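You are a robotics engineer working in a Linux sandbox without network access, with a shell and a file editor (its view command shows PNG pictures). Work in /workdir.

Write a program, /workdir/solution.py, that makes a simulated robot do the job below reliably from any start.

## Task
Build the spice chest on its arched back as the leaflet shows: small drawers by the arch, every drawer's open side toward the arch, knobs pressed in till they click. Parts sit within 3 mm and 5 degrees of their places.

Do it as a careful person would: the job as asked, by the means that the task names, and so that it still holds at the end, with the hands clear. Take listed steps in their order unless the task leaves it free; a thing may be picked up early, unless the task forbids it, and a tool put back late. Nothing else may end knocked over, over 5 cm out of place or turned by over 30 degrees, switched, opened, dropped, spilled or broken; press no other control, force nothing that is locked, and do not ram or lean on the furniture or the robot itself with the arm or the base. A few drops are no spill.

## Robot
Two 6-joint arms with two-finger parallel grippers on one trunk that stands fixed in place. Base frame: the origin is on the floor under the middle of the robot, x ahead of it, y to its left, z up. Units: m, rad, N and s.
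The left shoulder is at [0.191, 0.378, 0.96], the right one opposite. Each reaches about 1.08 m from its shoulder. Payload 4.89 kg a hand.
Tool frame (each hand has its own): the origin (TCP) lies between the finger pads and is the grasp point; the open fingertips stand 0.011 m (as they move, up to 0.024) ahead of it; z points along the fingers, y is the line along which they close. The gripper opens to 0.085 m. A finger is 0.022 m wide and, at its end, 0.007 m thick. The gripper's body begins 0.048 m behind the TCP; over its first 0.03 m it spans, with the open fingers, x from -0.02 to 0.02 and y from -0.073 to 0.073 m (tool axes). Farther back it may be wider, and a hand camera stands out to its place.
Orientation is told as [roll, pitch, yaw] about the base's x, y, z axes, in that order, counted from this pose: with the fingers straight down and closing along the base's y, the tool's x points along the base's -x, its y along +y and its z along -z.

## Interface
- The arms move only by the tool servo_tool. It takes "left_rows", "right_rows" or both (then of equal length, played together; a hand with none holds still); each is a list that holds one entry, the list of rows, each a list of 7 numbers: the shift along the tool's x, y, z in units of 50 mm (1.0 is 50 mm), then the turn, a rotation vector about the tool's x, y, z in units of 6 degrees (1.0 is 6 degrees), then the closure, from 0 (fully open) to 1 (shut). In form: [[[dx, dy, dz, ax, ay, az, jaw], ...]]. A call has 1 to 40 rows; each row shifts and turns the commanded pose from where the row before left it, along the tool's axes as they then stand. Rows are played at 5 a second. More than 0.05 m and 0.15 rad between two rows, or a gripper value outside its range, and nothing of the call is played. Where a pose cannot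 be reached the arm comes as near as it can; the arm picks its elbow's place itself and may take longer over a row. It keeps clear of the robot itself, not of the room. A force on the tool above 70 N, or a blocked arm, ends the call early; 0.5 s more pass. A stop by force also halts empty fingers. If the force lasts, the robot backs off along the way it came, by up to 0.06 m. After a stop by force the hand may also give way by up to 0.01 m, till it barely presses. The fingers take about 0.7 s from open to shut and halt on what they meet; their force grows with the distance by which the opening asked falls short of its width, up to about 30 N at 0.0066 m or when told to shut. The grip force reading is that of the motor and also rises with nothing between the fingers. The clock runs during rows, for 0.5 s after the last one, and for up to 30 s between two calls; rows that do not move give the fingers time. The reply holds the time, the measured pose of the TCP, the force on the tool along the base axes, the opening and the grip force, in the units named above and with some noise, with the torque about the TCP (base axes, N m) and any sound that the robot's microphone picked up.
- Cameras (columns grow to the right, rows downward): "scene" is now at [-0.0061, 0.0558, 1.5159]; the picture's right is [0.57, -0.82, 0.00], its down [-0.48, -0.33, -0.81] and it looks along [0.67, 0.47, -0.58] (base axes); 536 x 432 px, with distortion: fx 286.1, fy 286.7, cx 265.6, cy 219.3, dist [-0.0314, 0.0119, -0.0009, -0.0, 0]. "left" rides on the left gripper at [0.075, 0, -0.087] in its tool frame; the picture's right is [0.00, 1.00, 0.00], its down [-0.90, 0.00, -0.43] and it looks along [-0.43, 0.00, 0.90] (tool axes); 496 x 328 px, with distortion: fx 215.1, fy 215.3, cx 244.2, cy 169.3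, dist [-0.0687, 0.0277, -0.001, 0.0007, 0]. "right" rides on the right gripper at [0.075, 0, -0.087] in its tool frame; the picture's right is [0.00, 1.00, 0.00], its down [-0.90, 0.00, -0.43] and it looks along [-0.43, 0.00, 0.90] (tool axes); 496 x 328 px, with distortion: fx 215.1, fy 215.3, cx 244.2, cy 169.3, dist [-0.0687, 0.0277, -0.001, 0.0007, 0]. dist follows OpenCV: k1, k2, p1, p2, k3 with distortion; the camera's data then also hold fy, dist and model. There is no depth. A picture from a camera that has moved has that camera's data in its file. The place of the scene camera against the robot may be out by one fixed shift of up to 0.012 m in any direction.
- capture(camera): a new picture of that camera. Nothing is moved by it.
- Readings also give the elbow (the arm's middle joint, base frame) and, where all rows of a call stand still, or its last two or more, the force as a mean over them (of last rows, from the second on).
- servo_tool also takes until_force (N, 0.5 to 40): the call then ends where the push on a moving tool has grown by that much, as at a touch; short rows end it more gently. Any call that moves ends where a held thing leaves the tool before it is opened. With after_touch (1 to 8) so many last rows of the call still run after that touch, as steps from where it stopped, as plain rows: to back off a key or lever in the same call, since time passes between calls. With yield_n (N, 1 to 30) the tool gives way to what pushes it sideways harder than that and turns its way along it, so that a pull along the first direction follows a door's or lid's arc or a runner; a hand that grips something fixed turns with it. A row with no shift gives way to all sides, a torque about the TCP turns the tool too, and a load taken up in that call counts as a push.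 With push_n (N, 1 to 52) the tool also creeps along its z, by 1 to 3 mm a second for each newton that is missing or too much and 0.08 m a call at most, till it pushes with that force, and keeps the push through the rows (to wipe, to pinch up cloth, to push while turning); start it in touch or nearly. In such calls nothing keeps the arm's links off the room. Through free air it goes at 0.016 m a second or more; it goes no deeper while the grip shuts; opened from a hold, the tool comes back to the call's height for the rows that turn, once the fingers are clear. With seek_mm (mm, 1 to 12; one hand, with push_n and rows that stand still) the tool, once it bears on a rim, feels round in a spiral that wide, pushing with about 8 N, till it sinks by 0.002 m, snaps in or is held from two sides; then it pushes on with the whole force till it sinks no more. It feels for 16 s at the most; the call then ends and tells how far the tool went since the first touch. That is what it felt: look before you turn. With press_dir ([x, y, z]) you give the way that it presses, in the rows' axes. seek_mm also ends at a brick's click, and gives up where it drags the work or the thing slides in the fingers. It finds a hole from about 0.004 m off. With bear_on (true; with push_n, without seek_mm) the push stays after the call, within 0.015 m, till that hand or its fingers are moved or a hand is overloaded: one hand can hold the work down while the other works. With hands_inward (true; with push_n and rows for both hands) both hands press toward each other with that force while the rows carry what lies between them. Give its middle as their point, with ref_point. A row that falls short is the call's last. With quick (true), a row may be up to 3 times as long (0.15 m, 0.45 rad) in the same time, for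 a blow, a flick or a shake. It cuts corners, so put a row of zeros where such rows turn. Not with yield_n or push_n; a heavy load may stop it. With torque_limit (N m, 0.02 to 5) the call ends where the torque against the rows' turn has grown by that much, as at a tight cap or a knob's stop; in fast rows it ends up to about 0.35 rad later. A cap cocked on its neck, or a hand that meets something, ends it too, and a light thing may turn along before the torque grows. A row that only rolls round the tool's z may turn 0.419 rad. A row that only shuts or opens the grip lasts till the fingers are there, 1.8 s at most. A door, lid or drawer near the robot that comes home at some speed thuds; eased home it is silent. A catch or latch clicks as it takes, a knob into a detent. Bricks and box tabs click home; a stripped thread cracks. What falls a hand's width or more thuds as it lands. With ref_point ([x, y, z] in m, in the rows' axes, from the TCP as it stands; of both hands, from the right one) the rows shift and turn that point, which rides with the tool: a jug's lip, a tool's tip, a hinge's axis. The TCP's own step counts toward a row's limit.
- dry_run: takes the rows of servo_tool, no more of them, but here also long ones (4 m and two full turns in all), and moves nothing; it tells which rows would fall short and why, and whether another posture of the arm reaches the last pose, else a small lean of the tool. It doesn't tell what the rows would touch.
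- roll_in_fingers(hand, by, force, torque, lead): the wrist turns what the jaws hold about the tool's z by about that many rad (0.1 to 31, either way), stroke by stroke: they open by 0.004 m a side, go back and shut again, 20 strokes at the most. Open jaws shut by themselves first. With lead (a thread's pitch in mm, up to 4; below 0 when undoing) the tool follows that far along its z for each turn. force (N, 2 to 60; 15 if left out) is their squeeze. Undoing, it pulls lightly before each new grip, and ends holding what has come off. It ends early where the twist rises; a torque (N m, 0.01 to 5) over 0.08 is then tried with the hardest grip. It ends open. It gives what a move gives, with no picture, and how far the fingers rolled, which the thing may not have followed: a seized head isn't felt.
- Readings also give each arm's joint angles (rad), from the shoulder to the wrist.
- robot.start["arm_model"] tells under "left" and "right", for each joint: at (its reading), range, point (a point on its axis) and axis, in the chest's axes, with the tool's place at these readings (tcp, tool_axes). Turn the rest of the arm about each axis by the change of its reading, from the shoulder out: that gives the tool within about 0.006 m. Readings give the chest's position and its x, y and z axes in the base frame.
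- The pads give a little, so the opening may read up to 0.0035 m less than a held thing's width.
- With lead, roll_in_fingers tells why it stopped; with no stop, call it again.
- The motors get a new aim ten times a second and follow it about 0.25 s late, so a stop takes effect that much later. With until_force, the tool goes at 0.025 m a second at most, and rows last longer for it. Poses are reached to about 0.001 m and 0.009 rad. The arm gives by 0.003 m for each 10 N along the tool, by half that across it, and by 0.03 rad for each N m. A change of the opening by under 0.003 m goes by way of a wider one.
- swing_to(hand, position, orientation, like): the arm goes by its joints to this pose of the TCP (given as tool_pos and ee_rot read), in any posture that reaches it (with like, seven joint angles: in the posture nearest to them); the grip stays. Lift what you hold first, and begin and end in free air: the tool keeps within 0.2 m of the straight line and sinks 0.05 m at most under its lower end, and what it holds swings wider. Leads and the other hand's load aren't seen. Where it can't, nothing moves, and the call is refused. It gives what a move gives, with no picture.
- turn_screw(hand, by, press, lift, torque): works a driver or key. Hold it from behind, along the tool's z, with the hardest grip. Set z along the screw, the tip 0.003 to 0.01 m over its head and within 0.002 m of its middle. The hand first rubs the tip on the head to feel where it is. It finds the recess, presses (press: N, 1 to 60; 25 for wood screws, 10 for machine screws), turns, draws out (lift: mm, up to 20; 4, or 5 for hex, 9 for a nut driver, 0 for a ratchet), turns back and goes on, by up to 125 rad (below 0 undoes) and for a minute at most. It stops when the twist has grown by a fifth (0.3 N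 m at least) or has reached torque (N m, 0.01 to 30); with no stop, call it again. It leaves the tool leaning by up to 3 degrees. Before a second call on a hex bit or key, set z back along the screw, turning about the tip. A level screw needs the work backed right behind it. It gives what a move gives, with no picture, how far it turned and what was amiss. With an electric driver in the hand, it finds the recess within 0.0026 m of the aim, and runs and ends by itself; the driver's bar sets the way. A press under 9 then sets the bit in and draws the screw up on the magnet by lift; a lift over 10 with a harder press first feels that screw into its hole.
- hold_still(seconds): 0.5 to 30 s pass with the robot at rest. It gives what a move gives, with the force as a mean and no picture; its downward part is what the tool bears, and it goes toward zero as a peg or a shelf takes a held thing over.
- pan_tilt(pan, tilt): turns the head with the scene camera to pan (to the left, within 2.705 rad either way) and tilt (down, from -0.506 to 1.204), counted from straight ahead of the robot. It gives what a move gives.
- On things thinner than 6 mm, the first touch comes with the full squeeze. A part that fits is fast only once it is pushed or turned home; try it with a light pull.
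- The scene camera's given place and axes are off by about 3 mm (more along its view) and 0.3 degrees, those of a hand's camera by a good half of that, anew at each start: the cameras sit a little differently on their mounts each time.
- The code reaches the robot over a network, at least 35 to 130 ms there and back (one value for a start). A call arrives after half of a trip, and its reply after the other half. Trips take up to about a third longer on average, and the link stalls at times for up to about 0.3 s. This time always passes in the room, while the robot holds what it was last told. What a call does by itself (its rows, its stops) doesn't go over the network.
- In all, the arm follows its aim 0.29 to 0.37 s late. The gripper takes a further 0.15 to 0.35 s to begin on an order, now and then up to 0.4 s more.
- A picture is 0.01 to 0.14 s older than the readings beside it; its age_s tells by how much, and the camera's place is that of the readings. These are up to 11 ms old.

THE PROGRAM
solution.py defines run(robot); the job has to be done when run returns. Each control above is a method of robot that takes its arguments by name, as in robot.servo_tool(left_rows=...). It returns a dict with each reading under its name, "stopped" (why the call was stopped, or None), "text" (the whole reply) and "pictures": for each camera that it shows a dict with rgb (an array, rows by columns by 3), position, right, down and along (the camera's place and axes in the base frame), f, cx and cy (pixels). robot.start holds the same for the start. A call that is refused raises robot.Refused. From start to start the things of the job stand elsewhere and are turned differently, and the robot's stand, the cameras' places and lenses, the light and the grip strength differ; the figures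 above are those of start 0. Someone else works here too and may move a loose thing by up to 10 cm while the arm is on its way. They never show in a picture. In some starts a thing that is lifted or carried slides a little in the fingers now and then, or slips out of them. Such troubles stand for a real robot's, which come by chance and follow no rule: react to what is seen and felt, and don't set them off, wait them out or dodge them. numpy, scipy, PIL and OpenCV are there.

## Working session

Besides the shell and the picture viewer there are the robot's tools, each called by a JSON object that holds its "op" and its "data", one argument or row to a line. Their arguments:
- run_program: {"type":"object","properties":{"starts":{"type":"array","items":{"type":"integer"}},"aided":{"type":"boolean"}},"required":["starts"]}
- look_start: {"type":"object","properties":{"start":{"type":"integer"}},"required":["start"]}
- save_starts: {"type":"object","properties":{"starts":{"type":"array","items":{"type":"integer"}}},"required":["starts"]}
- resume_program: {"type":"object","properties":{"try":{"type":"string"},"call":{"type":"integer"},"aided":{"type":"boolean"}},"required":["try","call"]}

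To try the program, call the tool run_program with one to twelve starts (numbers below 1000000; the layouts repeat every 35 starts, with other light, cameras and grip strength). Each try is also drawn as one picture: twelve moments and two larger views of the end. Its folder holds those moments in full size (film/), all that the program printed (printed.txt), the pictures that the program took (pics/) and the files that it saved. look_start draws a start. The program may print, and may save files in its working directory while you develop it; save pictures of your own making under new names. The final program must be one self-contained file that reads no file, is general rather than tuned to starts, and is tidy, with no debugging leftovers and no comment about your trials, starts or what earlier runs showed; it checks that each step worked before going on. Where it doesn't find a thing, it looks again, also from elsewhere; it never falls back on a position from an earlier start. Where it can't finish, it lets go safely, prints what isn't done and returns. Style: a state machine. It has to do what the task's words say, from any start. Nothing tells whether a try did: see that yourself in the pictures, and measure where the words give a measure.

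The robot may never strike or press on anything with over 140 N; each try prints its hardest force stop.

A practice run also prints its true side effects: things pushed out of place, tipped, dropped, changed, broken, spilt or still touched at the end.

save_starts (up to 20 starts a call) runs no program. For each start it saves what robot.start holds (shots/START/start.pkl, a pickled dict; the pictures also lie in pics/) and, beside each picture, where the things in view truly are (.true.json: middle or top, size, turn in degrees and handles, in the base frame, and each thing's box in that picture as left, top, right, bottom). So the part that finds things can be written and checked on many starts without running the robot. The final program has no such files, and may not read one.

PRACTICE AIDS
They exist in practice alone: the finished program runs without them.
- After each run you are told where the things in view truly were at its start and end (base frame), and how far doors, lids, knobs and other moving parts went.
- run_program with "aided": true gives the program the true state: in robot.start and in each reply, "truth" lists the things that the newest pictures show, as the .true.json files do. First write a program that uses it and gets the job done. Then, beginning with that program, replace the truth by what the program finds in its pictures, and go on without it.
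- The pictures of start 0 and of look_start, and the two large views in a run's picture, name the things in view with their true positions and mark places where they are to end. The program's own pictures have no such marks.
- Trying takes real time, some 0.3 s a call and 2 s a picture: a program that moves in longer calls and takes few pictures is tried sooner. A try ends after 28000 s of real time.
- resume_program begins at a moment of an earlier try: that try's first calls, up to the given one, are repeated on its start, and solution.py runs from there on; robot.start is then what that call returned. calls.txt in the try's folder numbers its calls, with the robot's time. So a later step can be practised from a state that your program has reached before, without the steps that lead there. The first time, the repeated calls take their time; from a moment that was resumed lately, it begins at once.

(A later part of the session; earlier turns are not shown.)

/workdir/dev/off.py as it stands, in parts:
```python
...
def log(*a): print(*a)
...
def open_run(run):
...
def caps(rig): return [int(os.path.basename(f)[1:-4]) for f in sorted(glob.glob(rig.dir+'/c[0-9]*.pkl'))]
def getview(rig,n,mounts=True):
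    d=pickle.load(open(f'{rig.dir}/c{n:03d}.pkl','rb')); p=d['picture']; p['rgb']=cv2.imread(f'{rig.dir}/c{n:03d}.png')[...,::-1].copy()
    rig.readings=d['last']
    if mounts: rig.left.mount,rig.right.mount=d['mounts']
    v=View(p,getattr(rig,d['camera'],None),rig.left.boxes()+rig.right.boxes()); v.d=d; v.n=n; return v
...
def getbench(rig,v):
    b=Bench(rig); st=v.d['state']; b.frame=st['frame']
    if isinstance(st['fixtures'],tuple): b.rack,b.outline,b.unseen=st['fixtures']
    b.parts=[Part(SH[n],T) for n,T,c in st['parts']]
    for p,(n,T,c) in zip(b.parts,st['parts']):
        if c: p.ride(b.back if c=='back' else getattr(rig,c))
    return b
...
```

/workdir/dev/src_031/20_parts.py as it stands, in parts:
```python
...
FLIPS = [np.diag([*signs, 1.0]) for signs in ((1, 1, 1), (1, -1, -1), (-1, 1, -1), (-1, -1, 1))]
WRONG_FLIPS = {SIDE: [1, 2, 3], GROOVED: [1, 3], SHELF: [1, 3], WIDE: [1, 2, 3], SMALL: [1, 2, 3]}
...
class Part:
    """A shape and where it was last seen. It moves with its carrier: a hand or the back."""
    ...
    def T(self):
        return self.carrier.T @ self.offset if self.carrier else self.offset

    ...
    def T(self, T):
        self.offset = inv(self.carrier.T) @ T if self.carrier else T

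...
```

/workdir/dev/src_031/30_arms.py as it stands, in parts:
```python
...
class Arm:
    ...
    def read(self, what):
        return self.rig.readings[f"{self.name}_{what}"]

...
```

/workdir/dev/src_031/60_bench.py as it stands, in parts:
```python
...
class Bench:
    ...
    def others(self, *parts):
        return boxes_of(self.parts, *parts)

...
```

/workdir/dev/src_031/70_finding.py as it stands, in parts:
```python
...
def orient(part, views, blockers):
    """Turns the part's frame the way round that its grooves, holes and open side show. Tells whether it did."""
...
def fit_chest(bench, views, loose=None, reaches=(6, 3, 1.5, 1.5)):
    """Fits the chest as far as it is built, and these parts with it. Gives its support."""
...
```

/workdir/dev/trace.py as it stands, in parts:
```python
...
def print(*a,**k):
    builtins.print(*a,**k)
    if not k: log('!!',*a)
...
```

View /workdir/v/a.png

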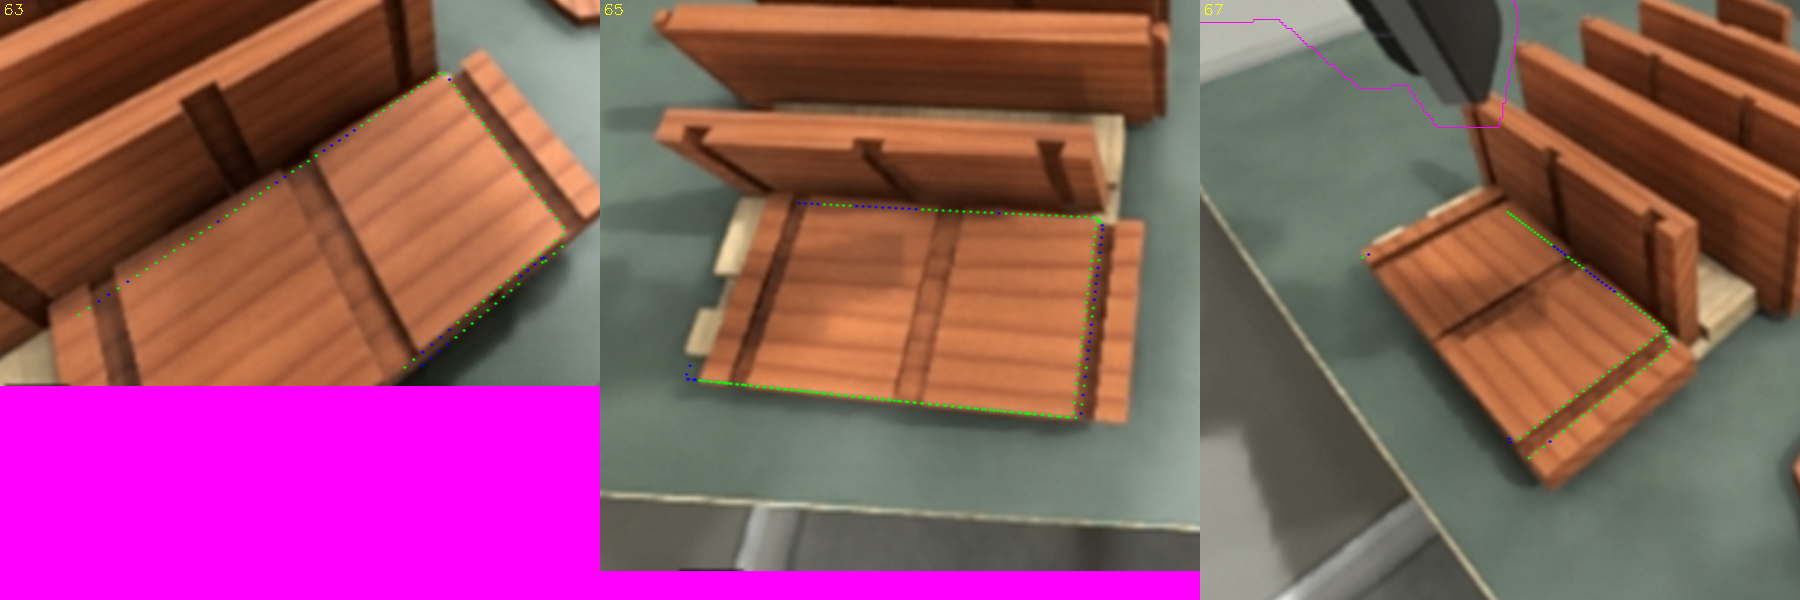

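```bash
cd /workdir; cat dev/src/60_bench.py; sed -n 296,316p dev/src/90_job.py; cat dev/ed.py
```

```text
# --------------------------------------------------------------------------------------
# The bench: what is known of the things on it, and moving the arms among them.
# --------------------------------------------------------------------------------------

ROOM = 12 * MM  # kept free around a travelling hand and its load
SAG = 25 * MM  # by which a load that slides in the fingers may come to hang lower
# Waypoints, as how far they lie above an end of the way and toward the robot.
DETOURS = [(0, 0), (0.04, 0), (0, 0.1), (0.1, 0), (0.1, 0.15), (0.2, 0), (0.25, 0.2)]
LOADED_DETOURS = [(0.07, 0), (0, 0.05), (0, -0.05), (0.04, -0.05), (0.09, -0.05)]


class Trouble(Exception):
    """A step did not work out."""


class Bench:
    def __init__(self, rig):
        self.rig = rig
        self.frame = np.eye(4)  # on the table top amid the kit, with x away from the robot
        self.parts = []  # all that was found, be it loose, in a hand or built in
        self.rack = []  # its box, once it is known
        self.outline = np.zeros((0, 3))  # points that are known to lie over the table
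        self.unseen = []  # boxes over what has not been looked at yet

    @property
    def back(self):
        return next((part for part in self.parts if part.shape is BACK), None)

    @property
    def z(self):
        return self.frame[2, 3]

    @property
    def missing(self):
        return KIT - Counter(part.shape for part in self.parts)

    @property
    def built(self):
        return self.carried_by(self.back) if self.back else []

    def loose(self, *shapes):
        return [part for part in self.carried_by(None) if part.shape in shapes]

    def carried_by(self, carrier):
        return [part for part in self.parts if part.carrier is carrier]

    def others(self, *parts):
        return boxes_of(self.parts, *parts)

    def add(self, part):
        self.parts.append(part)
        as_laid_out = self.unseen or part.shape in (BLOCK, KNOB)
        self.outline = np.vstack([self.outline, corners(part.boxes[:1]) if as_laid_out else part.p])

    @property
    def extent(self):
        """The least and the greatest x and y, in the bench's frame, at which things were seen."""
        points = local(self.frame, np.vstack([self.outline, self.frame[:3, 3]]))[:, :2]
        return points.min(0), points.max(0)

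    def on_table(self, points, margin):
        (low, high), points = self.extent, local(self.frame, points)[:, :2]
        return (points > low + margin).all() and (points < high - margin).all()

    def surroundings(self):
        """The table, the rack, and fences behind and beside the kit, where other things stand."""
        high = self.extent[1]
        fences = [(pose((0.1, 0, -0.05)), np.array([0.33, 1.2, 0.05])),
                  (pose((high[0] + 0.185, 0, 0)), np.array([0.1, 1.2, 0.3])),
                  (pose((0, max(high[1], 0.35) + 0.35, 0)), np.array([1, 0.1, 1]))]
        return moved_boxes(self.frame, fences) + self.rack + self.unseen

    def obstacles(self, arm, but=()):
        return self.surroundings() + self.others(*self.carried_by(arm), *but)

    def body(self, arm, T):
        """The arm and its load with the tool at T; an empty hand is as open as it was told to be."""
        load = [Part(part.shape, T @ part.offset) for part in self.carried_by(arm)]
        return arm.boxes(T, arm.width if load else OPEN * (1 - arm.jaw)) + boxes_of(load)

    def exposure(self, points):
        """How far these points lie within the strip along the table's front edge, from where things may fall off."""
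        return np.maximum(0, self.extent[0][0] + 0.06 - local(self.frame, points)[..., 0])

    def toll(self, points, loaded):
        """The length of a way; with a load, it counts for more where it is high up or near the table's edge."""
        stretches = spaced(np.stack([points[:-1], points[1:]], 1), 5)
        risk = 10 * (stretches[..., 2] - self.z) + 100 * self.exposure(stretches)
        return norm(np.diff(points, axis=0)) @ (1 + loaded * risk.mean(1))

    def route(self, arm, goal, room):
        """Waypoints to the goal that keep this far from everything, as soon as the ends allow; or None."""
        if clearance(self.body(arm, goal), arm.other.boxes()) < ROOM:
            return None
        start, obstacles, loaded = arm.T, self.obstacles(arm) + arm.other.boxes(), bool(self.carried_by(arm))
        ends = [(T[:3, 3], clearance(self.body(arm, T), obstacles) - MM) for T in (start, goal)]

        def free(T):
            needed = min(room, *(gap + 0.3 * max(0, norm(T[:3, 3] - p) - 0.06) for p, gap in ends))
            return arm.reaches(T, 0, 0.88) and clearance(self.body(arm, T), obstacles) > needed

        def clear(A, B):
            return all(map(free, arm.line(A, B, 0.025)))

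        def around(T):
            inward, away = -direction(arm.bearing(T[:3, 3])), direction(heading((T - arm.other.T)[:3, 3]))
            top = max(start[2, 3], goal[2, 3]) - T[2, 3]
            shifts = [UP * (top + lift) + inward * by for lift, by in DETOURS + LOADED_DETOURS * loaded]
            shifts += [0.1 * away, 0.12 * (away + inward), 0.1 * (away + UP), -0.1 * T[:3, 2]]
            return [T] + [arm.within_reach(shifted(T, shift)) for shift in shifts]

        if clear(start, goal):
            return [goal]
        ways = itertools.product([T for T in around(start) if clear(start, T)],
                                 [T for T in around(goal) if clear(T, goal)], [goal])
        ways = sorted(ways, key=lambda way: self.toll([T[:3, 3] for T in (start, *way)], loaded))
        return next((way for way in ways if clear(*way[:2])), None)

    def follow(self, arm, goal, rest=0):
        """Takes the hand to the goal if there is a free way, and tells whether there was."""
        load = self.carried_by(arm)
        route = (load and self.route(arm, goal, ROOM + SAG)) or self.route(arm, goal, ROOM)
        if route:
            stopped = arm.move(*route, step=0.03 if load else 0.045, rest=rest)
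            if stopped or norm(arm.T[:3, 3] - goal[:3, 3]) > 0.015:
                raise Trouble(f"the {arm.name} arm {stopped or 'fell short of its goal'}")
        return bool(route)

    def attain(self, arm, goal, rest=0):
        """Like `follow`, but empty hands draw back first if they have to."""
        if self.follow(arm, goal, rest):
            return True
        for hand in (arm.other, arm, arm.other):
            if not self.carried_by(hand) and self.park(hand) and self.follow(arm, goal, rest):
                return True
        return False

    def go(self, arm, goal, rest=0):
        if not self.attain(arm, goal, rest):
            raise Trouble(f"there is no free way for the {arm.name} arm")

    def park(self, arm):
        """Takes the hand to its own side, if it can; one with a load stays over the table."""
        point = apply(self.frame, (-0.05, 0.3 if arm is self.rig.left else -0.42, 0.2))
        goal = pose(point, turn(UP * arm.bearing(point)) @ FINGERS_DOWN)
        if not self.carried_by(arm):
            goal = at_height(pose(arm.base - 0.45 * goal[:3, 0], goal[:3, :3]), self.z + 0.3)
        return norm(goal[:3, 3] - arm.T[:3, 3]) < 0.02 or self.follow(arm, arm.within_reach(goal))

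    def vantages(self, arm, target, distance, azimuths, elevation, avoid=()):
        """Free poses that have the target in view, first those that are most like the one asked for."""
        avoid = list(avoid) + (arm.other.boxes() if self.carried_by(arm.other) else [])
        obstacles = self.obstacles(arm) + avoid
        blockers = [(T, half) for T, half in self.others() + avoid if (np.abs(local(T, target)) > half).any()]
        changes = itertools.product(np.arange(-8, 9) * 0.25, (0, -0.15, 0.15, -0.35, 0.35, -0.6), (1, 1.3, 1.7))
        for aside, steeper, farther in sorted(changes, key=lambda c: abs(c[0]) + 2 * abs(c[1]) + 1.5 * c[2]):
            for azimuth in azimuths:
                T = arm.looking(target, distance * farther, azimuth + aside, elevation + steeper)
                if (arm.reaches(T, 0.015) and not hidden((T @ CAMERA)[:3, 3], [target], blockers)[0]
                        and clearance(arm.boxes(T, OPEN), obstacles) > 1.5 * ROOM):
                    yield T

    def look(self, arm, *sight, **more):
        """Takes an open hand's camera to a vantage. Gives its view in a list, which may be empty."""
        for T in itertools.islice(self.vantages(arm, *sight, **more), 0, 16, 5):
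            arm.set_jaw(OPEN)
            if self.attain(arm, T, rest=1):
                return [self.rig.view(arm)]
        return []

    def look_round(self, target, distance, askew):
        """Views of the target from three sides."""
        arm, views = self.free_arm(target), []
        if norm((arm.other.T[:3, 3] - target)[:2]) < 0.2:
            self.park(arm.other)
        for azimuth, elevation in ((-0.7, 0.9), (0, 1.25), (0.7, 0.9)):
            views += self.look(arm, target, distance, [arm.bearing(target) + azimuth + askew], elevation)
        return views

    def nearest_arm(self, point):
        return min(self.rig.arms, key=lambda arm: norm(arm.base - point))

    def free_arm(self, point):
        arm = self.nearest_arm(point)
        return arm.other if self.carried_by(arm) else arm


            if not part.carrier:
                self.forget(part)
            raise
        part.ride(arm)
        closing = part.offset[:3, :3] @ hold.T[:3, 1]
        part.offset = turned_about(part.offset, np.zeros(3), swing(closing, Y))
        part.offset[1, 3] = inv(hold.T)[1, 3]
        self.held, self.troubles_with_grip = Grip(part, arm, hold._replace(width=arm.width)), 0

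    def last_look(self, views):
        bench, (part, arm, _) = self.bench, self.grip
        moved = False
        if part.carrier:
            seen = fit_in_hand(bench, part, self.rig.views())
        else:
            before, view, blockers = part.T, self.rig.view(arm), bench.others(part) + bench.rack
            part.T = best_fit(part, [before], on_bench(4 * MM, 0.5 * MM), views + [view], blockers)[1]
            seen = support(part, [view], blockers)
            moved = norm(part.p - before[:3, 3]) > 0.012 or norm(rotvec(inv(before) @ part.T)) > 0.3
        if moved or (seen.share < LOST + 0.1 and seen.count > 20):
            raise Trouble(f"the {part.shape.name} is no longer where it was")
import glob
def F(f): return glob.glob(f'/workdir/dev/src/{f}*.py')[0] if len(f)<4 else f
def sub(f,a,b):
    f=F(f); s=open(f).read(); assert s.count(a)==1,(f,a,s.count(a)); open(f,'w').write(s.replace(a,b))
def span(f,a,b,new):
    f=F(f); s=open(f).read(); assert s.count(a)==1,(f,a,s.count(a)); i=s.index(a); j=s.index(b,i+1) if b else len(s); open(f,'w').write(s[:i]+new+s[j:])
```

```bash
cd /workdir; cat > dev/ev_way.py <<'E'
# fresh orientation evidence of built parts at check / inspect
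exec(open('/workdir/dev/off.py').read())
import re
for run in sys.argv[1:]:
    try: rig=open_run(run)
    except Exception as e: continue
    L=open(rig.dir+'/log.txt').read(); ns=caps(rig)
    for m in re.finditer(r'>> (check|inspect)(.*?)(?=>> )',L,re.S):
        cs=[int(n) for n in re.findall(r'#(\d+) capture',m.group(2))]
        if not cs: continue
        later=[n for n in ns if n>cs[-1]]
        vs=[getview(rig,n) for n in cs]; b=getbench(rig,vs[-1])
        if not b.back: continue
        fit_chest(b,vs)
        name=re.findall(r'sits (\S+)',m.group(2))
        for p in b.built:
            if p.shape in WRONG_FLIPS and (m.group(1)=='inspect' or (name and p.shape.name.startswith(name[0]))):
                q=Part(p.shape,p.T); fl=orient(q,vs,b.others(p))
                c=q.certainty if not fl else -(q.evidence[0]-q.evidence[[i for i in range(4) if np.allclose(q.T@FLIPS[i],p.T)][0]])
                print(run,m.group(1),cs[0],p.shape.name.split()[0],len(b.built),'%.1f'%c,flush=True)
E
(python3 dev/ev_way.py 031_start8{6,7,8,9} 031_start9{0,1} > /tmp/w1.txt & python3 dev/ev_way.py 031_start9{2,3,4,5,6} 031_start79 > /tmp/w2.txt; wait); cat /tmp/w1.txt /tmp/w2.txt | sort -k6 -n | head -60; cat /tmp/w?.txt | wc -l
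```

```text
031_start94 check 331 wide 11 -113.5
031_start95 check 314 wide 11 -104.1
031_start93 inspect 877 side 2 -101.6
031_start93 inspect 1041 side 2 -97.6
031_start96 check 349 wide 11 -97.4
031_start93 inspect 475 side 2 -95.1
031_start79 check 364 wide 11 -92.3
031_start93 inspect 307 side 2 -88.6
031_start93 inspect 386 side 2 -86.0
031_start93 inspect 727 side 2 -82.6
031_start93 inspect 964 side 2 -82.3
031_start92 check 381 wide 11 -79.7
031_start87 check 385 wide 11 -77.2
031_start93 inspect 237 side 2 -77.1
031_start93 inspect 798 side 2 -76.9
031_start93 inspect 554 side 2 -74.1
031_start93 inspect 626 side 2 -72.3
031_start92 check 303 small 8 -71.8
031_start79 check 303 small 9 -63.0
031_start93 check 155 side 2 -61.6
031_start91 check 342 wide 11 -58.7
031_start95 check 231 small 8 -56.4
031_start89 check 287 small 9 -55.2
031_start91 check 306 small 10 -54.1
031_start92 check 325 small 9 -50.2
031_start90 check 322 wide 11 -49.9
031_start86 check 245 small 8 -48.4
031_start86 check 337 wide 11 -41.1
031_start91 check 249 small 8 -37.7
031_start89 check 340 wide 11 -35.7
031_start89 check 264 small 8 -33.4
031_start87 check 309 small 8 -31.8
031_start91 check 274 small 9 -31.1
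031_start79 check 268 small 8 -29.2
031_start95 check 276 small 10 -28.4
031_start94 check 307 small 10 -27.6
031_start87 check 332 small 9 -27.4
031_start88 check 260 small 9 -26.2
031_start94 check 285 small 9 -25.9
031_start89 check 313 small 10 -24.6
031_start95 check 254 small 9 -22.2
031_start86 check 277 small 9 -20.7
031_start88 check 315 wide 11 -20.1
031_start92 check 347 small 10 -20.0
031_start90 inspect 431 small 15 -19.7
031_start90 check 277 small 9 -15.8
031_start86 inspect 466 small 15 -14.1
031_start96 check 254 small 8 -13.0
031_start79 check 328 small 10 -12.6
031_start90 check 255 small 8 -12.2
031_start87 check 357 small 10 -11.9
031_start91 inspect 453 small 15 -10.6
031_start96 check 296 small 10 -9.5
031_start94 inspect 427 small 15 -9.4
031_start90 check 299 small 10 -8.8
031_start96 check 275 small 9 -8.3
031_start90 check 299 small 10 -6.5
031_start94 check 263 small 8 -3.3
031_start86 inspect 454 small 15 -2.6
031_start79 inspect 481 small 15 -0.7
253
```

```bash
cd /workdir; cat /tmp/w1.txt /tmp/w2.txt | grep -v 'small\|wide' | sort -k6 -n | awk '{print $1,$2,$4,$5,$6}' | column -c 200 | head -60
```

```text
bash: column: command not found
```

```bash
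cd /workdir; cat /tmp/w1.txt /tmp/w2.txt | grep -v 'small\|wide' | sort -k6 -n | awk '{printf "%s %s %s %s %s | ", substr($1,10),$2,$4,$5,$6}' | fold -w 200 | head -30
```

```text
93 inspect side 2 -101.6 | 93 inspect side 2 -97.6 | 93 inspect side 2 -95.1 | 93 inspect side 2 -88.6 | 93 inspect side 2 -86.0 | 93 inspect side 2 -82.6 | 93 inspect side 2 -82.3 | 93 inspect side 2
 -77.1 | 93 inspect side 2 -76.9 | 93 inspect side 2 -74.1 | 93 inspect side 2 -72.3 | 93 check side 2 -61.6 | 89 check side 2 -0.3 | 87 check side 2 -0.2 | 88 check side 2 -0.2 | 79 check side 2 0.0 
| 91 check side 2 -0.0 | 93 check side 2 0.0 | 95 check side 2 0.0 | 96 check side 2 0.0 | 86 check side 2 0.2 | 90 check side 2 0.3 | 92 check side 2 0.6 | 94 check side 2 0.6 | 86 inspect grooved 15
 4.7 | 92 check shelf 5 6.9 | 91 check grooved 4 7.8 | 87 check shelf 5 8.2 | 94 check shelf 5 9.2 | 79 check shelf 5 11.0 | 88 check shelf 5 11.6 | 89 check shelf 5 11.7 | 91 inspect shelf 15 11.8 | 
86 inspect grooved 15 12.1 | 90 inspect shelf 15 12.8 | 86 check shelf 5 14.5 | 87 inspect shelf 15 14.7 | 88 inspect shelf 15 14.9 | 86 inspect shelf 15 15.1 | 95 check shelf 5 15.4 | 79 inspect shel
f 15 15.5 | 86 inspect shelf 15 15.5 | 90 check shelf 5 15.5 | 79 inspect grooved 15 15.8 | 96 inspect grooved 15 15.9 | 96 check shelf 5 16.1 | 90 inspect grooved 15 16.4 | 94 inspect grooved 15 17.3
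 | 91 check shelf 5 17.5 | 95 inspect shelf 15 18.1 | 94 inspect side 15 18.3 | 96 inspect shelf 15 18.7 | 91 inspect grooved 15 20.3 | 89 inspect shelf 15 21.4 | 96 check grooved 4 21.6 | 92 inspect 
shelf 15 22.3 | 94 inspect shelf 15 22.5 | 96 inspect side 15 22.8 | 89 check grooved 4 23.5 | 90 inspect side 15 28.4 | 88 inspect side 15 28.9 | 89 inspect side 15 28.9 | 96 inspect side 15 29.0 | 8
8 inspect side 15 29.1 | 93 inspect side 2 30.1 | 93 inspect side 2 30.1 | 93 inspect side 2 30.7 | 95 inspect side 15 30.8 | 86 check grooved 4 30.9 | 93 inspect side 2 31.2 | 79 inspect side 15 31.6
 | 87 check grooved 4 31.6 | 79 check grooved 4 32.3 | 87 inspect side 15 32.3 | 91 inspect side 15 32.3 | 86 inspect side 15 32.5 | 90 check grooved 4 32.9 | 92 inspect side 15 35.0 | 92 check groove
d 4 35.2 | 86 inspect side 15 35.4 | 93 check side 1 35.5 | 86 check side 2 36.1 | 89 inspect side 15 36.3 | 86 inspect side 15 36.5 | 87 inspect grooved 15 37.5 | 89 inspect grooved 15 37.6 | 79 chec
k side 1 38.2 | 88 check grooved 4 38.2 | 90 inspect side 15 39.4 | 86 inspect side 15 39.5 | 91 inspect side 15 39.8 | 92 inspect side 15 41.0 | 90 check side 1 41.6 | 92 inspect grooved 15 42.0 | 94
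 check grooved 4 42.1 | 87 inspect side 15 44.4 | 95 inspect grooved 15 44.8 | 94 inspect side 15 45.2 | 93 inspect side 2 45.3 | 79 inspect side 15 45.6 | 93 inspect side 2 45.8 | 93 inspect side 2 4
6.5 | 94 check side 1 47.9 | 95 inspect side 15 47.9 | 92 check side 2 48.6 | 88 inspect grooved 15 48.9 | 89 check side 2 48.9 | 95 check grooved 4 49.7 | 88 check side 2 51.9 | 86 check side 1 53.9 
| 87 check side 2 54.3 | 95 check side 2 54.4 | 91 check side 1 58.8 | 96 check side 1 60.7 | 96 check side 2 60.9 | 91 check side 2 61.1 | 88 check side 1 64.4 | 94 check side 2 64.4 | 87 check side 
1 64.6 | 95 check side 1 67.3 | 93 inspect side 2 68.1 | 93 inspect side 2 68.6 | 93 inspect side 2 69.3 | 79 check side 2 69.5 | 93 inspect side 2 69.6 | 92 check side 1 70.0 | 89 check side 1 73.0 |
 90 check side 2 73.2 | 
```

```bash
cd /workdir; cat dev/src/80_grasps.py; cat dev/src/30_arms.py
```

```text
# --------------------------------------------------------------------------------------
# Choosing grasps, free spots and the place of work.
# --------------------------------------------------------------------------------------

SLACK = 18 * MM  # by which the fingers open wider than a part, where there is room
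# T: the tool's pose in the part's frame; play: by how much the width may differ
Hold = namedtuple("Hold", "T width depth cost play slack", defaults=[SLACK])
Grip = namedtuple("Grip", "part arm hold")
Push = namedtuple("Push", "part arm start shift")
STAND_OFF = 0.04  # from where a hand takes a last look at a part
# What the fingers take up beside the outer boards, in the chest's frame.
FINGER_ROOM = [(pose(UP * DEPTH), np.array(half)) for half in ((0.133, 0.04, 0.03), (0.04, 0.095, 0.03))]


def holds_about(pad, approach, closing, width, depth, tilts, cost=0.0, play=2 * MM):
    """Holds with the pads' middles at `pad` and the hand leaning about the line of closing."""
    holds = []
    for tilt, sign in itertools.product({*tilts, *(-t for t in tilts)}, (1, -1)):
        z = turn(closing * tilt) @ approach
        T = pose(pad + z * (depth / 2 - fingertip(width)), axes(z, sign * closing))
        holds.append(Hold(T, width, depth, cost + abs(tilt), play))
    return holds


@functools.lru_cache(maxsize=None)
def building_holds(shape):
    """Holds from above, with which the part can go into its place."""
    if shape is KNOB:
        holds = [hold for a in np.arange(16) * np.pi / 16
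                 for depth, tilts in ((14 * MM, (0, 0.19, 0.38, 0.57)), (9 * MM, (0.8, 0.95, 1.1)))
                 for hold in holds_about(UP * KNOB_HEAD, -UP, direction(a), 20.5 * MM, depth, tilts)]
        return holds + [hold._replace(T=hold.T @ pose(X * aside * MM), cost=hold.cost + 0.6)
                        for hold in holds if hold.cost < 0.4 for aside in (5.5, -5.5)]
    depth = 12 * MM if shape in DRAWERS else 28 * MM
    pad = UP * (DEPTH - depth) / 2
    return [hold for closing in ((Y, X) if shape is SMALL else (Y,))
            for hold in holds_about(pad, -UP, closing, 2 * shape.half @ closing, depth, np.arange(5) * 0.14)]


@functools.lru_cache(maxsize=None)
def any_holds(shape):
    """Holds from all sides, for a part that cannot be taken from above."""
    holds = list(building_holds(shape))
    if shape is KNOB:
        ways = ((LYING_KNOB, 7 * MM, (0, 0.12)), (LYING_KNOB, 10 * MM, (0.2, 0.4)),
                (UPTURNED_KNOB, 21 * MM, (0.7, 0.9)))
        for a, (rest, height, tilts) in itertools.product(np.arange(8) * np.pi / 8, ways):
            width = 15 * MM if rest is UPTURNED_KNOB else (20 + 10 * np.sin(a)) * MM
            pad = np.array([0, -7 * MM * np.cos(a) ** 4 * (rest is LYING_KNOB), height])
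            for shift in (0, 6 * MM, -6 * MM):
                holds += [hold._replace(T=inv(rest) @ hold.T @ pose(X * shift)) for hold in holds_about(
                    pad, -UP, direction(a), width, 8 * MM, tilts, 30 * width + 100 * abs(shift), 8 * MM)]
        return holds
    for (closing, axis, along), sign in itertools.product(itertools.permutations(np.eye(3)), (1, -1)):
        width, through, span = 2 * shape.half @ closing, 2 * shape.half @ axis, max(0, shape.half @ along - 12 * MM)
        if width < OPEN - 0.01:
            shifts = np.linspace(-span, span, 1 + 2 * int(np.ceil(span / 0.03)))
            depths = {min(through - 2 * MM, 18 * MM), min(through - 4 * MM, 10 * MM), min(through / 2, 10 * MM)}
            for depth, shift in itertools.product(depths, shifts):
                pad = along * shift - sign * axis * (through - depth) / 2
                cost = 0.5 + 3 * abs(shift) - 20 * depth
                holds += holds_about(pad, sign * axis, closing, width, depth, (0, 0.3, 0.6), cost)
    return holds + [hold._replace(slack=7 * MM, cost=hold.cost + 0.7) for hold in holds]


def opening(hold):
    return min(OPEN, hold.width + hold.slack)


def backed_off(T, by):
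    return T @ pose((0, 0, -by))


def release_height(shape, offset, width):
    """How far above home a part is let go: the fingers cannot follow a drawer into the chest."""
    if shape not in DRAWERS:
        return 0.0
    return DEPTH / 2 + 2 * MM - local(offset, corners(hand_boxes(round(width, 3))))[:, 2].min()


def usable(bench, grip, T, rise=0.025):
    """Whether the hand can come and go with this grip on the part at T, and lift it by `rise`."""
    part, arm, hold = grip
    tool = T @ hold.T
    poses = [tool, backed_off(tool, hold.depth + 8 * MM), shifted(tool, UP * rise)]
    if not all(arm.reaches(at, 0.006) for at in poses):
        return False
    obstacles = bench.obstacles(arm, [part])
    return all(clearance(arm.boxes(at, width), obstacles, 0.01) > 1.2 * MM
               for at, width in zip([tool] + poses, (hold.width, opening(hold), opening(hold), hold.width)))


def awkwardness(bench, arm, tool):
    """Grows with a stretched arm, a wound-up wrist, and a hand that juts toward the far side."""
    spare, spin, _ = arm.posture(tool)
    outward = tool[:3, :3].T @ bench.frame[:3, 0]
    return 4 * max(0, 0.03 - spare) + 0.3 * max(0, abs(spin) - 2.5) + 0.03 * (outward[0] + abs(outward[1]))


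def grips(bench, part, holds, attempt=0, shift=0):
    """The grips with which the part can be taken as it lies, the easiest first; later attempts vary the order."""
    def cost(grip):
        effort = grip.hold.cost + awkwardness(bench, grip.arm, T @ grip.hold.T)
        return effort + 0.6 * norm(grip.arm.base - part.p) + 0.1 * max(0, attempt - 1) * chance.random()

    T, chance = shifted(part.T, shift), np.random.default_rng(attempt)
    downward = [hold for hold in holds if (T @ hold.T)[2, 2] < -0.1]
    options = [Grip(part, arm, hold) for arm in bench.rig.arms for hold in downward]
    return (grip for grip in sorted(options, key=cost) if usable(bench, grip, T))


def best_goal(bench, grip, goals, height, rise=0.025, turning=0.0):
    """The easiest of the goals over which the part can be let go at this height, or None."""
    def cost(T):
        return awkwardness(bench, grip.arm, T @ grip.hold.T) + turning * norm(rotvec(inv(grip.part.T) @ T))

    return next((T for T in sorted(goals, key=cost) if usable(bench, grip, shifted(T, UP * height), rise)), None)


def goal_in_chest(bench, grip, place):
    """The pose in which the part can be put into its place with this grip, or None."""
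    part, _, hold = grip
    height = release_height(part.shape, inv(hold.T), hold.width) + MM
    if abs(hold.T[0, 3]) > 0.03 or hold.T[2, 2] > -0.3 or hold.play > 3 * MM or height > 0.04:
        return None
    return best_goal(bench, grip, place_poses(bench.back.T, place), height, place.entry + 0.016 - height)


def goal_on_table(bench, grip, spots):
    """The pose in which the part can be left on the first of these spots that will do, or None."""
    heights = (0, 8 * MM) if grip.part.shape is KNOB else (0,)
    goals = (best_goal(bench, grip, poses, height, turning=0.1) for poses in spots for height in heights)
    return next((goal for goal in goals if goal is not None), None)


def swept(hold):
    """The room that a hand takes up as it comes to this hold, in the part's frame."""
    wide = opening(hold._replace(slack=SLACK))
    stages = ((0, hold.width), (0, wide), (hold.depth + STAND_OFF, wide))
    return [box for by, width in stages for box in moved_boxes(backed_off(hold.T, by), hand_boxes(round(width, 3)))]


def meeting_poses(bench, left, right):
    """Poses over the table for a part that the left and the right hand hold in these ways."""
    left, right = (backed_off(hold.T, 0.25)[:3, 3] for hold in (left, right))
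    between = axes(-UP, Y) @ axes(1e-6 - left - right, left - right).T
    for height, x, pitch, roll, yaw in itertools.product(
            (0.17, 0.25), (-0.08, -0.14), (-0.5, 0, -1, -1.5), (0, 0.5, -0.5), (0, 0.5, -0.5)):
        yield bench.frame @ pose((x, 0, height), turn(UP * yaw) @ turn(X * roll) @ turn(Y * pitch) @ between)


def meeting(bench, grip, onward):
    """A pose in which the part can pass from the one grip to the other, or None."""
    part, giver, hold = grip
    if clearance(swept(hold), swept(onward.hold), 0.01) < 6 * MM:
        return None
    for T in meeting_poses(bench, *((hold, onward.hold) if giver is bench.rig.left else (onward.hold, hold))):
        if all(arm.reaches(backed_off(T @ own.T, by), 0.02) for _, arm, own in (grip, onward) for by in (0, 0.07)):
            a, b = (arm.boxes(T @ own.T, opening(own)) for _, arm, own in (grip, onward))
            if min(clearance(a[-LINKS:], b), clearance(a, b[-LINKS:]),
                   clearance(a + b + Part(part.shape, T).boxes, bench.obstacles(giver, [part]))) > 2 * ROOM:
                return T
    return None


def handover(bench, grip, place, and_back=False):
    """Where to hold the part up and the other hand's grip on it, or None.

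    That hand can take the part to its place, or else give it back in a grip that allows this.
    """
    part, giver, _ = grip
    if part.shape is KNOB:
        return None

    def choices(arm, holds):
        return [Grip(part, arm, hold) for hold in sorted(holds(part.shape), key=lambda hold: hold.cost)[:200]]

    finals = [final for final in choices(giver if and_back else giver.other, building_holds)
              if goal_in_chest(bench, final, place) is not None]
    for onward in choices(giver.other, any_holds) if finals and and_back else finals:
        T = meeting(bench, grip, onward)
        if T is not None and (not and_back or any(meeting(bench, onward, final) is not None for final in finals)):
            return T, onward
    return None


def fingertips_over(bench, arm, point):
    """A free pose with the closed fingertips a little above the point, or None."""
    for lean, spin in itertools.product((0, 0.2, 0.4), (0, 0.8, -0.8, 1.6)):
        R = turn(UP * arm.bearing(point)) @ turn(-Y * lean) @ turn(UP * spin) @ FINGERS_DOWN
        over = shifted(backed_off(pose(point, R), fingertip(0)), UP * 0.015)
        if arm.reaches(over) and clearance(arm.boxes(shifted(over, -UP * 0.008), 0), bench.obstacles(arm)) > 0:
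            return over
    return None


def slides_freely(bench, part, shift):
    """Whether the part stays on the table and runs into nothing as it is shifted."""
    stages = [Part(part.shape, shifted(part.T, shift * t)).boxes[0] for t in (1, 0.75, 0.5, 0.25)]
    return bench.on_table([part.p + shift], 0.015) and all(
        clearance(stages, [box]) > min(0, clearance(part.boxes, [box])) - 3 * MM
        for box in bench.surroundings() + bench.others(part))


def pushes_at(bench, part, points, outward, shift):
    """Pushes with the closed fingertips at one of these points, on the side of the part that faces outward."""
    leans = [np.zeros(3)] + [lean * direction(heading(shift) + k * QUARTER) for lean in (0.3, 0.6) for k in range(4)]
    for point, lean, spin, arm in itertools.product(points, leans, np.arange(4) * QUARTER, bench.rig.arms):
        R = turn(lean) @ turn(UP * (heading(shift) + spin)) @ FINGERS_DOWN
        T = backed_off(pose(point, R), fingertip(0) - 2 * MM)
        while clearance(moved_boxes(T, hand_boxes(0)), part.boxes) < 2 * MM:
            T = shifted(T, 1.5 * MM * outward)
        stages = [shifted(T, shift * t + UP * lift) for t, lift in ((0, 0), (1, 0), (0.5, 0), (0, 0.03), (1, 0.03))]
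        if all(arm.reaches(at) and clearance(arm.boxes(at, 0), bench.obstacles(arm, [part])) > MM for at in stages):
            yield Push(part, arm, shifted(T, -UP * 7 * MM * outward[2]), shift)


def pushes(bench, part, from_above):
    """Ways to slide a part along one of its edges to where it can be gripped, the shortest first."""
    R, half = part.T[:3, :3], part.shape.half
    for length, axis, sign in itertools.product((0.03, 0.05, 0.075, 0.1, 0.13), (0, 2), (1, -1)):
        way, across = sign * R[:, axis], R[:, 2 - axis] * np.sign(R[2, 2 - axis])
        level = direction(heading(way))
        if abs(way[2]) > 0.5 or not slides_freely(bench, part, length * level):
            continue
        middle, outward = (part.p, UP) if from_above else (part.p - way * half[axis], -level)
        asides = (0.03, 0.02) if from_above and across[2] > 0.5 else (0, 0.013, 0.024)
        push = next(pushes_at(bench, part, [middle + across * by for by in asides], outward, length * level), None)
        if push and all(any(grips(bench, part, any_holds(part.shape), shift=(length - short) * level))
                        for short in (12 * MM, 3 * MM)):
            yield push


def free_spots(bench, part, avoid=()):
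    """Spots of the table with room for the part and a hand, the handiest first, each as its resting poses."""
    taken = bench.others(part) + bench.rack + list(avoid)
    size = np.array([part.shape.half[1], part.shape.half[0], 0.1])
    arm, spots, chosen = bench.nearest_arm(part.p), [], []
    for x, y in itertools.product(np.arange(-0.12, 0.2, 0.02), np.arange(-0.6, 0.5, 0.02)):
        T = bench.frame @ pose((x, y, 0))
        if bench.on_table(corners([(T, size)]), 0.04 if part.shape is KNOB else -0.02):
            room = clearance([(T, size)], taken, 0.07)
            if room > 0.02:
                effort = abs(norm(T[:3, 3] - arm.base) - 0.7) + 0.2 * norm(T[:3, 3] - part.p)
                spots.append((effort + 3 * bench.exposure(T[:3, 3]) - 5 * room, T))
    for _, T in sorted(spots, key=lambda spot: spot[0]):
        if len(chosen) < 6 and all(norm(T[:3, 3] - other[:3, 3]) > 0.05 for other in chosen):
            chosen.append(T)
    return [resting_poses(part.shape, spot) for spot in chosen]


def resting_poses(shape, spot):
    """Ways to leave a part on a spot from which it is easy to take again."""
    if shape is KNOB:
        rests = [STANDING_KNOB] + [flat_pose(0, 0, 0, yaw - QUARTER) @ LYING_KNOB for yaw in (0, 0.6, -0.6)]
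        return [spun(spot @ rest, roll) for rest in rests for roll in np.arange(16) * np.pi / 8]
    yaws = np.arange(4) * QUARTER if shape is SMALL else (QUARTER, -QUARTER)
    return [spot @ flat_pose(0, 0, shape.half[2], yaw) for yaw in yaws]


def shortfall(bench, back_pose):
    """By how much the arms fall short of building at ease on a back that lies here."""
    worst = 0.0
    for place in LEAFLET:
        over = pose(apply(back_pose, (place.x, place.y, DEPTH + place.entry + 0.02)), FINGERS_DOWN)
        wanted = 0.025 if place.shape in BOARDS else -0.025
        for arm in {bench.nearest_arm(part.p) for part in bench.loose(place.shape)}:
            worst = max(worst, wanted - arm.posture(over)[0])
    return worst


def work_place(bench):
    """Where the back should lie to be within reach, the room needed for that, and the parts in the way."""
    back = bench.back
    fixed = bench.rack + boxes_of(bench.loose(*BOARDS, BLOCK))
    options = []
    for x, y in itertools.product(np.arange(-16, 4) * 0.015, np.arange(-10, 11) * 0.015):
        shift = bench.frame[:3, :3] @ (x, y, 0)
        goal = shifted(back.T, shift)
        way = [Part(BACK, shifted(back.T, shift * t)).boxes[0] for t in (1, 0.75, 0.5, 0.25)]
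        room = moved_boxes(goal, FINGER_ROOM)

        def hinders(boxes):
            return (clearance(way, boxes) < min(0.007, clearance(back.boxes, boxes) - MM)
                    or clearance(room, boxes) < (0.01 if shift.any() else 0.003))

        if not shift.any() or (bench.on_table(corners(way[:1]), -0.03) and not hinders(fixed)):
            in_the_way = [part for part in bench.loose(*DRAWERS, KNOB)
                          if clearance(way[:1], part.boxes) < (0.02 if shift.any() else 0.012) or hinders(part.boxes)]
            cramped = max(0, 0.035 - clearance(way[:1], fixed)) + hinders(fixed)
            cost = 20 * (shortfall(bench, goal) + cramped) + 0.4 * len(in_the_way) + norm(shift)
            options.append((cost + 0.2 * shift.any(), goal, way + room, in_the_way))
    return min(options, key=lambda option: option[0])[1:]


# --------------------------------------------------------------------------------------
# The arms: kinematics, the room that they take up, and motion.
# --------------------------------------------------------------------------------------

OPEN = 0.085
FINGERS_DOWN = np.diag([-1.0, 1.0, -1.0])
CAMERA_ALONG = unit([-0.4297, 0, 0.903])
CAMERA = pose((0.075, 0, -0.087), np.column_stack([Y, cross(CAMERA_ALONG, Y), CAMERA_ALONG]))
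CLEAR_SIGHT = unit([-0.24, 0, 0.97])  # tool axes: the middle of what the fingers leave free
LINKS = 6  # the last of an arm's boxes, which stand for its links
ROW_SHIFT, ROW_TURN = 0.05, np.radians(6)


def fingertip(width):
    """How far the fingertips stand ahead of the TCP at this opening."""
    return min(0.024, np.sqrt(0.0572 ** 2 - (width / 2 - 0.005) ** 2) - 0.0321)


@functools.lru_cache(maxsize=None)
def hand_boxes(width):
    """The gripper, its camera and the wrist, in the tool frame."""
    tip, gap = fingertip(width), width / 2
    boxes = [bar((0, 0, -0.062), (0, 0, -0.1), 0.036, 0.045),
             bar((0, 0, -0.1), (0, 0, -0.2), 0.04, 0.04),
             (CAMERA @ pose((0, 0, -0.014)), np.array([0.03, 0.018, 0.014]))]
    elbow = 0.056 + 0.25 * gap, -0.055 - 0.55 * gap
    links = [((gap + 0.0038, tip), (gap + 0.0038, tip - 0.038), 0.011, 0.0038),
             ((gap + 0.009, tip - 0.016), (gap + 0.016, tip - 0.05), 0.0135, 0.005),
             ((gap + 0.015, tip - 0.036), (gap + 0.015, tip - 0.058), 0.018, 0.015),
             ((gap + 0.008, tip - 0.045), (0.013, -0.083), 0.0195, 0.007),
             ((gap + 0.024, tip - 0.048), elbow, 0.0135, 0.009),
             (elbow, (0.03, -0.092), 0.0135, 0.009)]
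    for side in (-1, 1):
        for a, b, half_x, half_y in links:
            boxes.append(bar((0, side * a[0], a[1]), (0, side * b[0], b[1]), half_x, half_y))
    return boxes


class Arm:
    """One arm with its hand; its link lengths come from the robot's own arm model."""

    def __init__(self, rig, name):
        self.rig, self.name = rig, name
        self.jaw = 0.0
        self.mount = np.eye(4)  # correction of the hand camera's given place
        self.cast = np.zeros(3)  # that camera's colour cast, as logarithms
        model = rig.readings["arm_model"][name]
        point, axis, tcp = (np.array(model[key]) for key in ("point", "axis", "tcp"))
        across = axis[1]
        self.base = point[0] + rig.readings["chest position"]
        self.upper = norm(np.cross(point[3] - point[1], across))
        self.fore = norm(np.cross(point[4] - point[3], across))
        self.wrist = abs((tcp - point[5]) @ axis[5])
        self.tool = abs((tcp - point[5]) @ axis[6])
        self.offset = (point[5] - point[0]) @ across

    def read(self, what):
        return self.rig.readings[f"{self.name}_{what}"]

    @property
    def T(self):
        R = Rotation.from_euler("xyz", self.read("ee_rot")).as_matrix()
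        return pose(self.read("tool_pos"), R @ FINGERS_DOWN)

    @property
    def width(self):
        return self.read("gripper_width")

    @property
    def other(self):
        return self.rig.right if self is self.rig.left else self.rig.left

    def bearing(self, point):
        return heading(np.asarray(point) - self.base)

    def wrist_frame(self, p, z):
        """The wrist's centre, the normal of the arm's plane and the last link but one."""
        centre = p - self.tool * z
        d = centre - self.base
        azimuth = heading(d) - np.arcsin(np.clip(self.offset / np.hypot(d[0], d[1]), -1, 1))
        across = direction(azimuth + np.pi / 2)
        return centre, across, unit(cross(z, across))

    def posture(self, T):
        """Spare reach (m), the last joint's angle, and nearness to the wrist's singularity."""
        z = T[:3, 2]
        centre, across, link = self.wrist_frame(T[:3, 3], z)
        stretch = norm(centre - self.wrist * link - self.offset * across - self.base)
        spin = np.arctan2(cross(link, T[:3, 0]) @ z, -link @ T[:3, 0])
        return self.upper + self.fore - stretch, spin, abs(z @ across)

    def reaches(self, T, spare=0.008, askew=0.8):
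        left, spin, singular = self.posture(T)
        radius = norm((T[:3, 3] - self.tool * T[:3, 2] - self.base)[:2])
        return spare <= left < 0.54 and radius > 0.28 and abs(spin) < 2.93 and singular < askew

    def within_reach(self, T, spare=0.012):
        """The pose, drawn toward the shoulder as far as it must be."""
        return shifted(T, -1.2 * max(0, spare - self.posture(T)[0]) * direction(self.bearing(T[:3, 3])))

    def boxes(self, T=None, width=None):
        """The hand and the arm's links in the base frame."""
        T = self.T if T is None else T
        width = self.width if width is None else width
        z = T[:3, 2]
        centre, across, link = self.wrist_frame(T[:3, 3], z)
        knuckle = centre - self.wrist * link
        inward = self.offset * across
        span = knuckle - inward - self.base
        d = norm(span)
        along = (d * d + self.upper ** 2 - self.fore ** 2) / (2 * d)
        rise = np.sqrt(max(self.upper ** 2 - along ** 2, 0))
        elbow = self.base + unit(span) * along + cross(unit(span), across) * rise
        return moved_boxes(T, hand_boxes(round(width, 3))) + [
            bar(centre + 0.06 * z, centre - 0.06 * z, 0.042, 0.042, link),
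            bar(centre, knuckle - 0.06 * link, 0.042, 0.042, across),
            bar(knuckle, knuckle - 1.4 * inward, 0.042, 0.042, UP),
            bar(knuckle - inward, elbow, 0.045, 0.045, across),
            bar(elbow - 0.4 * inward, elbow + 1.5 * inward, 0.062, 0.062, UP),
            bar(elbow + inward, self.base + inward, 0.058, 0.058, across)]

    def line(self, A, B, step):
        """Poses from A to B, at most one row apart; the last joint stays within its range."""
        spin_a, spin_b = self.posture(A)[1], self.posture(B)[1]
        tilt = swing(A[:3, 2], B[:3, 2])

        def between(t):
            p, z = A[:3, 3] * (1 - t) + B[:3, 3] * t, turn(tilt * t) @ A[:3, 2]
            x = turn(-z * (spin_a * (1 - t) + spin_b * t)) @ -self.wrist_frame(p, z)[2]
            return pose(p, axes(z, cross(z, x)))

        count = max(1, int(np.ceil(norm(B[:3, 3] - A[:3, 3]) / step)))
        while True:
            poses = [between(i / count) for i in range(count + 1)]
            worst = max(norm(rotvec(inv(a) @ b)) for a, b in zip(poses, poses[1:]))
            if worst <= 0.14 or count > 400:
                return poses[1:]
            count = max(count + 1, int(count * worst / 0.14))

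    def path(self, goals, step=0.045):
        poses = [self.T]
        for goal in goals:
            poses += self.line(poses[-1], goal, step)
        return poses

    def rows(self, goals, step=0.045):
        poses = self.path(goals, step)
        steps = [inv(a) @ b for a, b in zip(poses, poses[1:])]
        return [[*(D[:3, 3] / ROW_SHIFT).tolist(), *(rotvec(D) / ROW_TURN).tolist(), self.jaw]
                for D in steps]

    def still(self, count):
        return [[0.0] * 6 + [self.jaw]] * count

    def move(self, *goals, step=0.045, rest=0, **options):
        """Goes through the goals in straight lines. Tells why it was stopped, or None."""
        return self.rig.play({self: self.rows(goals, step) + self.still(rest)}, **options)

    def settle(self, goal, points=((0, 0, 0),), within=0.7 * MM, tries=4):
        """Corrects the pose till these points of the tool frame are over their places."""
        for _ in range(tries):
            error = apply(goal, points) - apply(self.T, points)
            if norm(error * (1, 1, 0.5)).max() < within:
                break
            self.move(goal)

    def set_jaw(self, width):
        self.jaw = float(np.clip(1 - width / OPEN, 0, 1))

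    def grip(self, width):
        self.set_jaw(width)
        self.rig.play({self: self.still(2)})

    def looking(self, target, distance, azimuth, elevation):
        """The tool pose whose camera sees the target along this azimuth, downward by elevation."""
        pitch = elevation - np.arctan2(CLEAR_SIGHT[2], -CLEAR_SIGHT[0])
        R = turn(UP * azimuth) @ turn(Y * pitch) @ FINGERS_DOWN
        return pose(target - R @ (distance * CLEAR_SIGHT + CAMERA[:3, 3]), R)


class Rig:
    """The robot: both arms, the cameras and the newest readings."""

    def __init__(self, robot):
        self.robot, self.readings = robot, robot.start
        self.heard = ""
        self.left, self.right = Arm(self, "left"), Arm(self, "right")
        self.arms = (self.left, self.right)

    def play(self, rows, **options):
        """Plays the rows of one or both arms. Tells why it was stopped, or None."""
        count = max(map(len, rows.values()))
        rows = {arm: own + arm.still(count - len(own)) for arm, own in rows.items()}
        for first in range(0, count, 40):
            call = {f"{arm.name}_rows": [own[first:first + 40]] for arm, own in rows.items()}
            self.readings = self.robot.servo_tool(**call, **options)
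            self.heard += str(self.readings.get("heard", ""))
            if self.readings["stopped"]:
                break
        return self.readings["stopped"]

    def views(self):
        return [self.view(arm) for arm in self.arms]

    def view(self, arm=None):
        """A new picture from this arm's hand camera, or from the scene camera."""
        camera = arm.name if arm else "scene"
        picture = self.robot.capture(camera=camera)["pictures"][camera]
        return View(picture, arm, self.left.boxes() + self.right.boxes())
```

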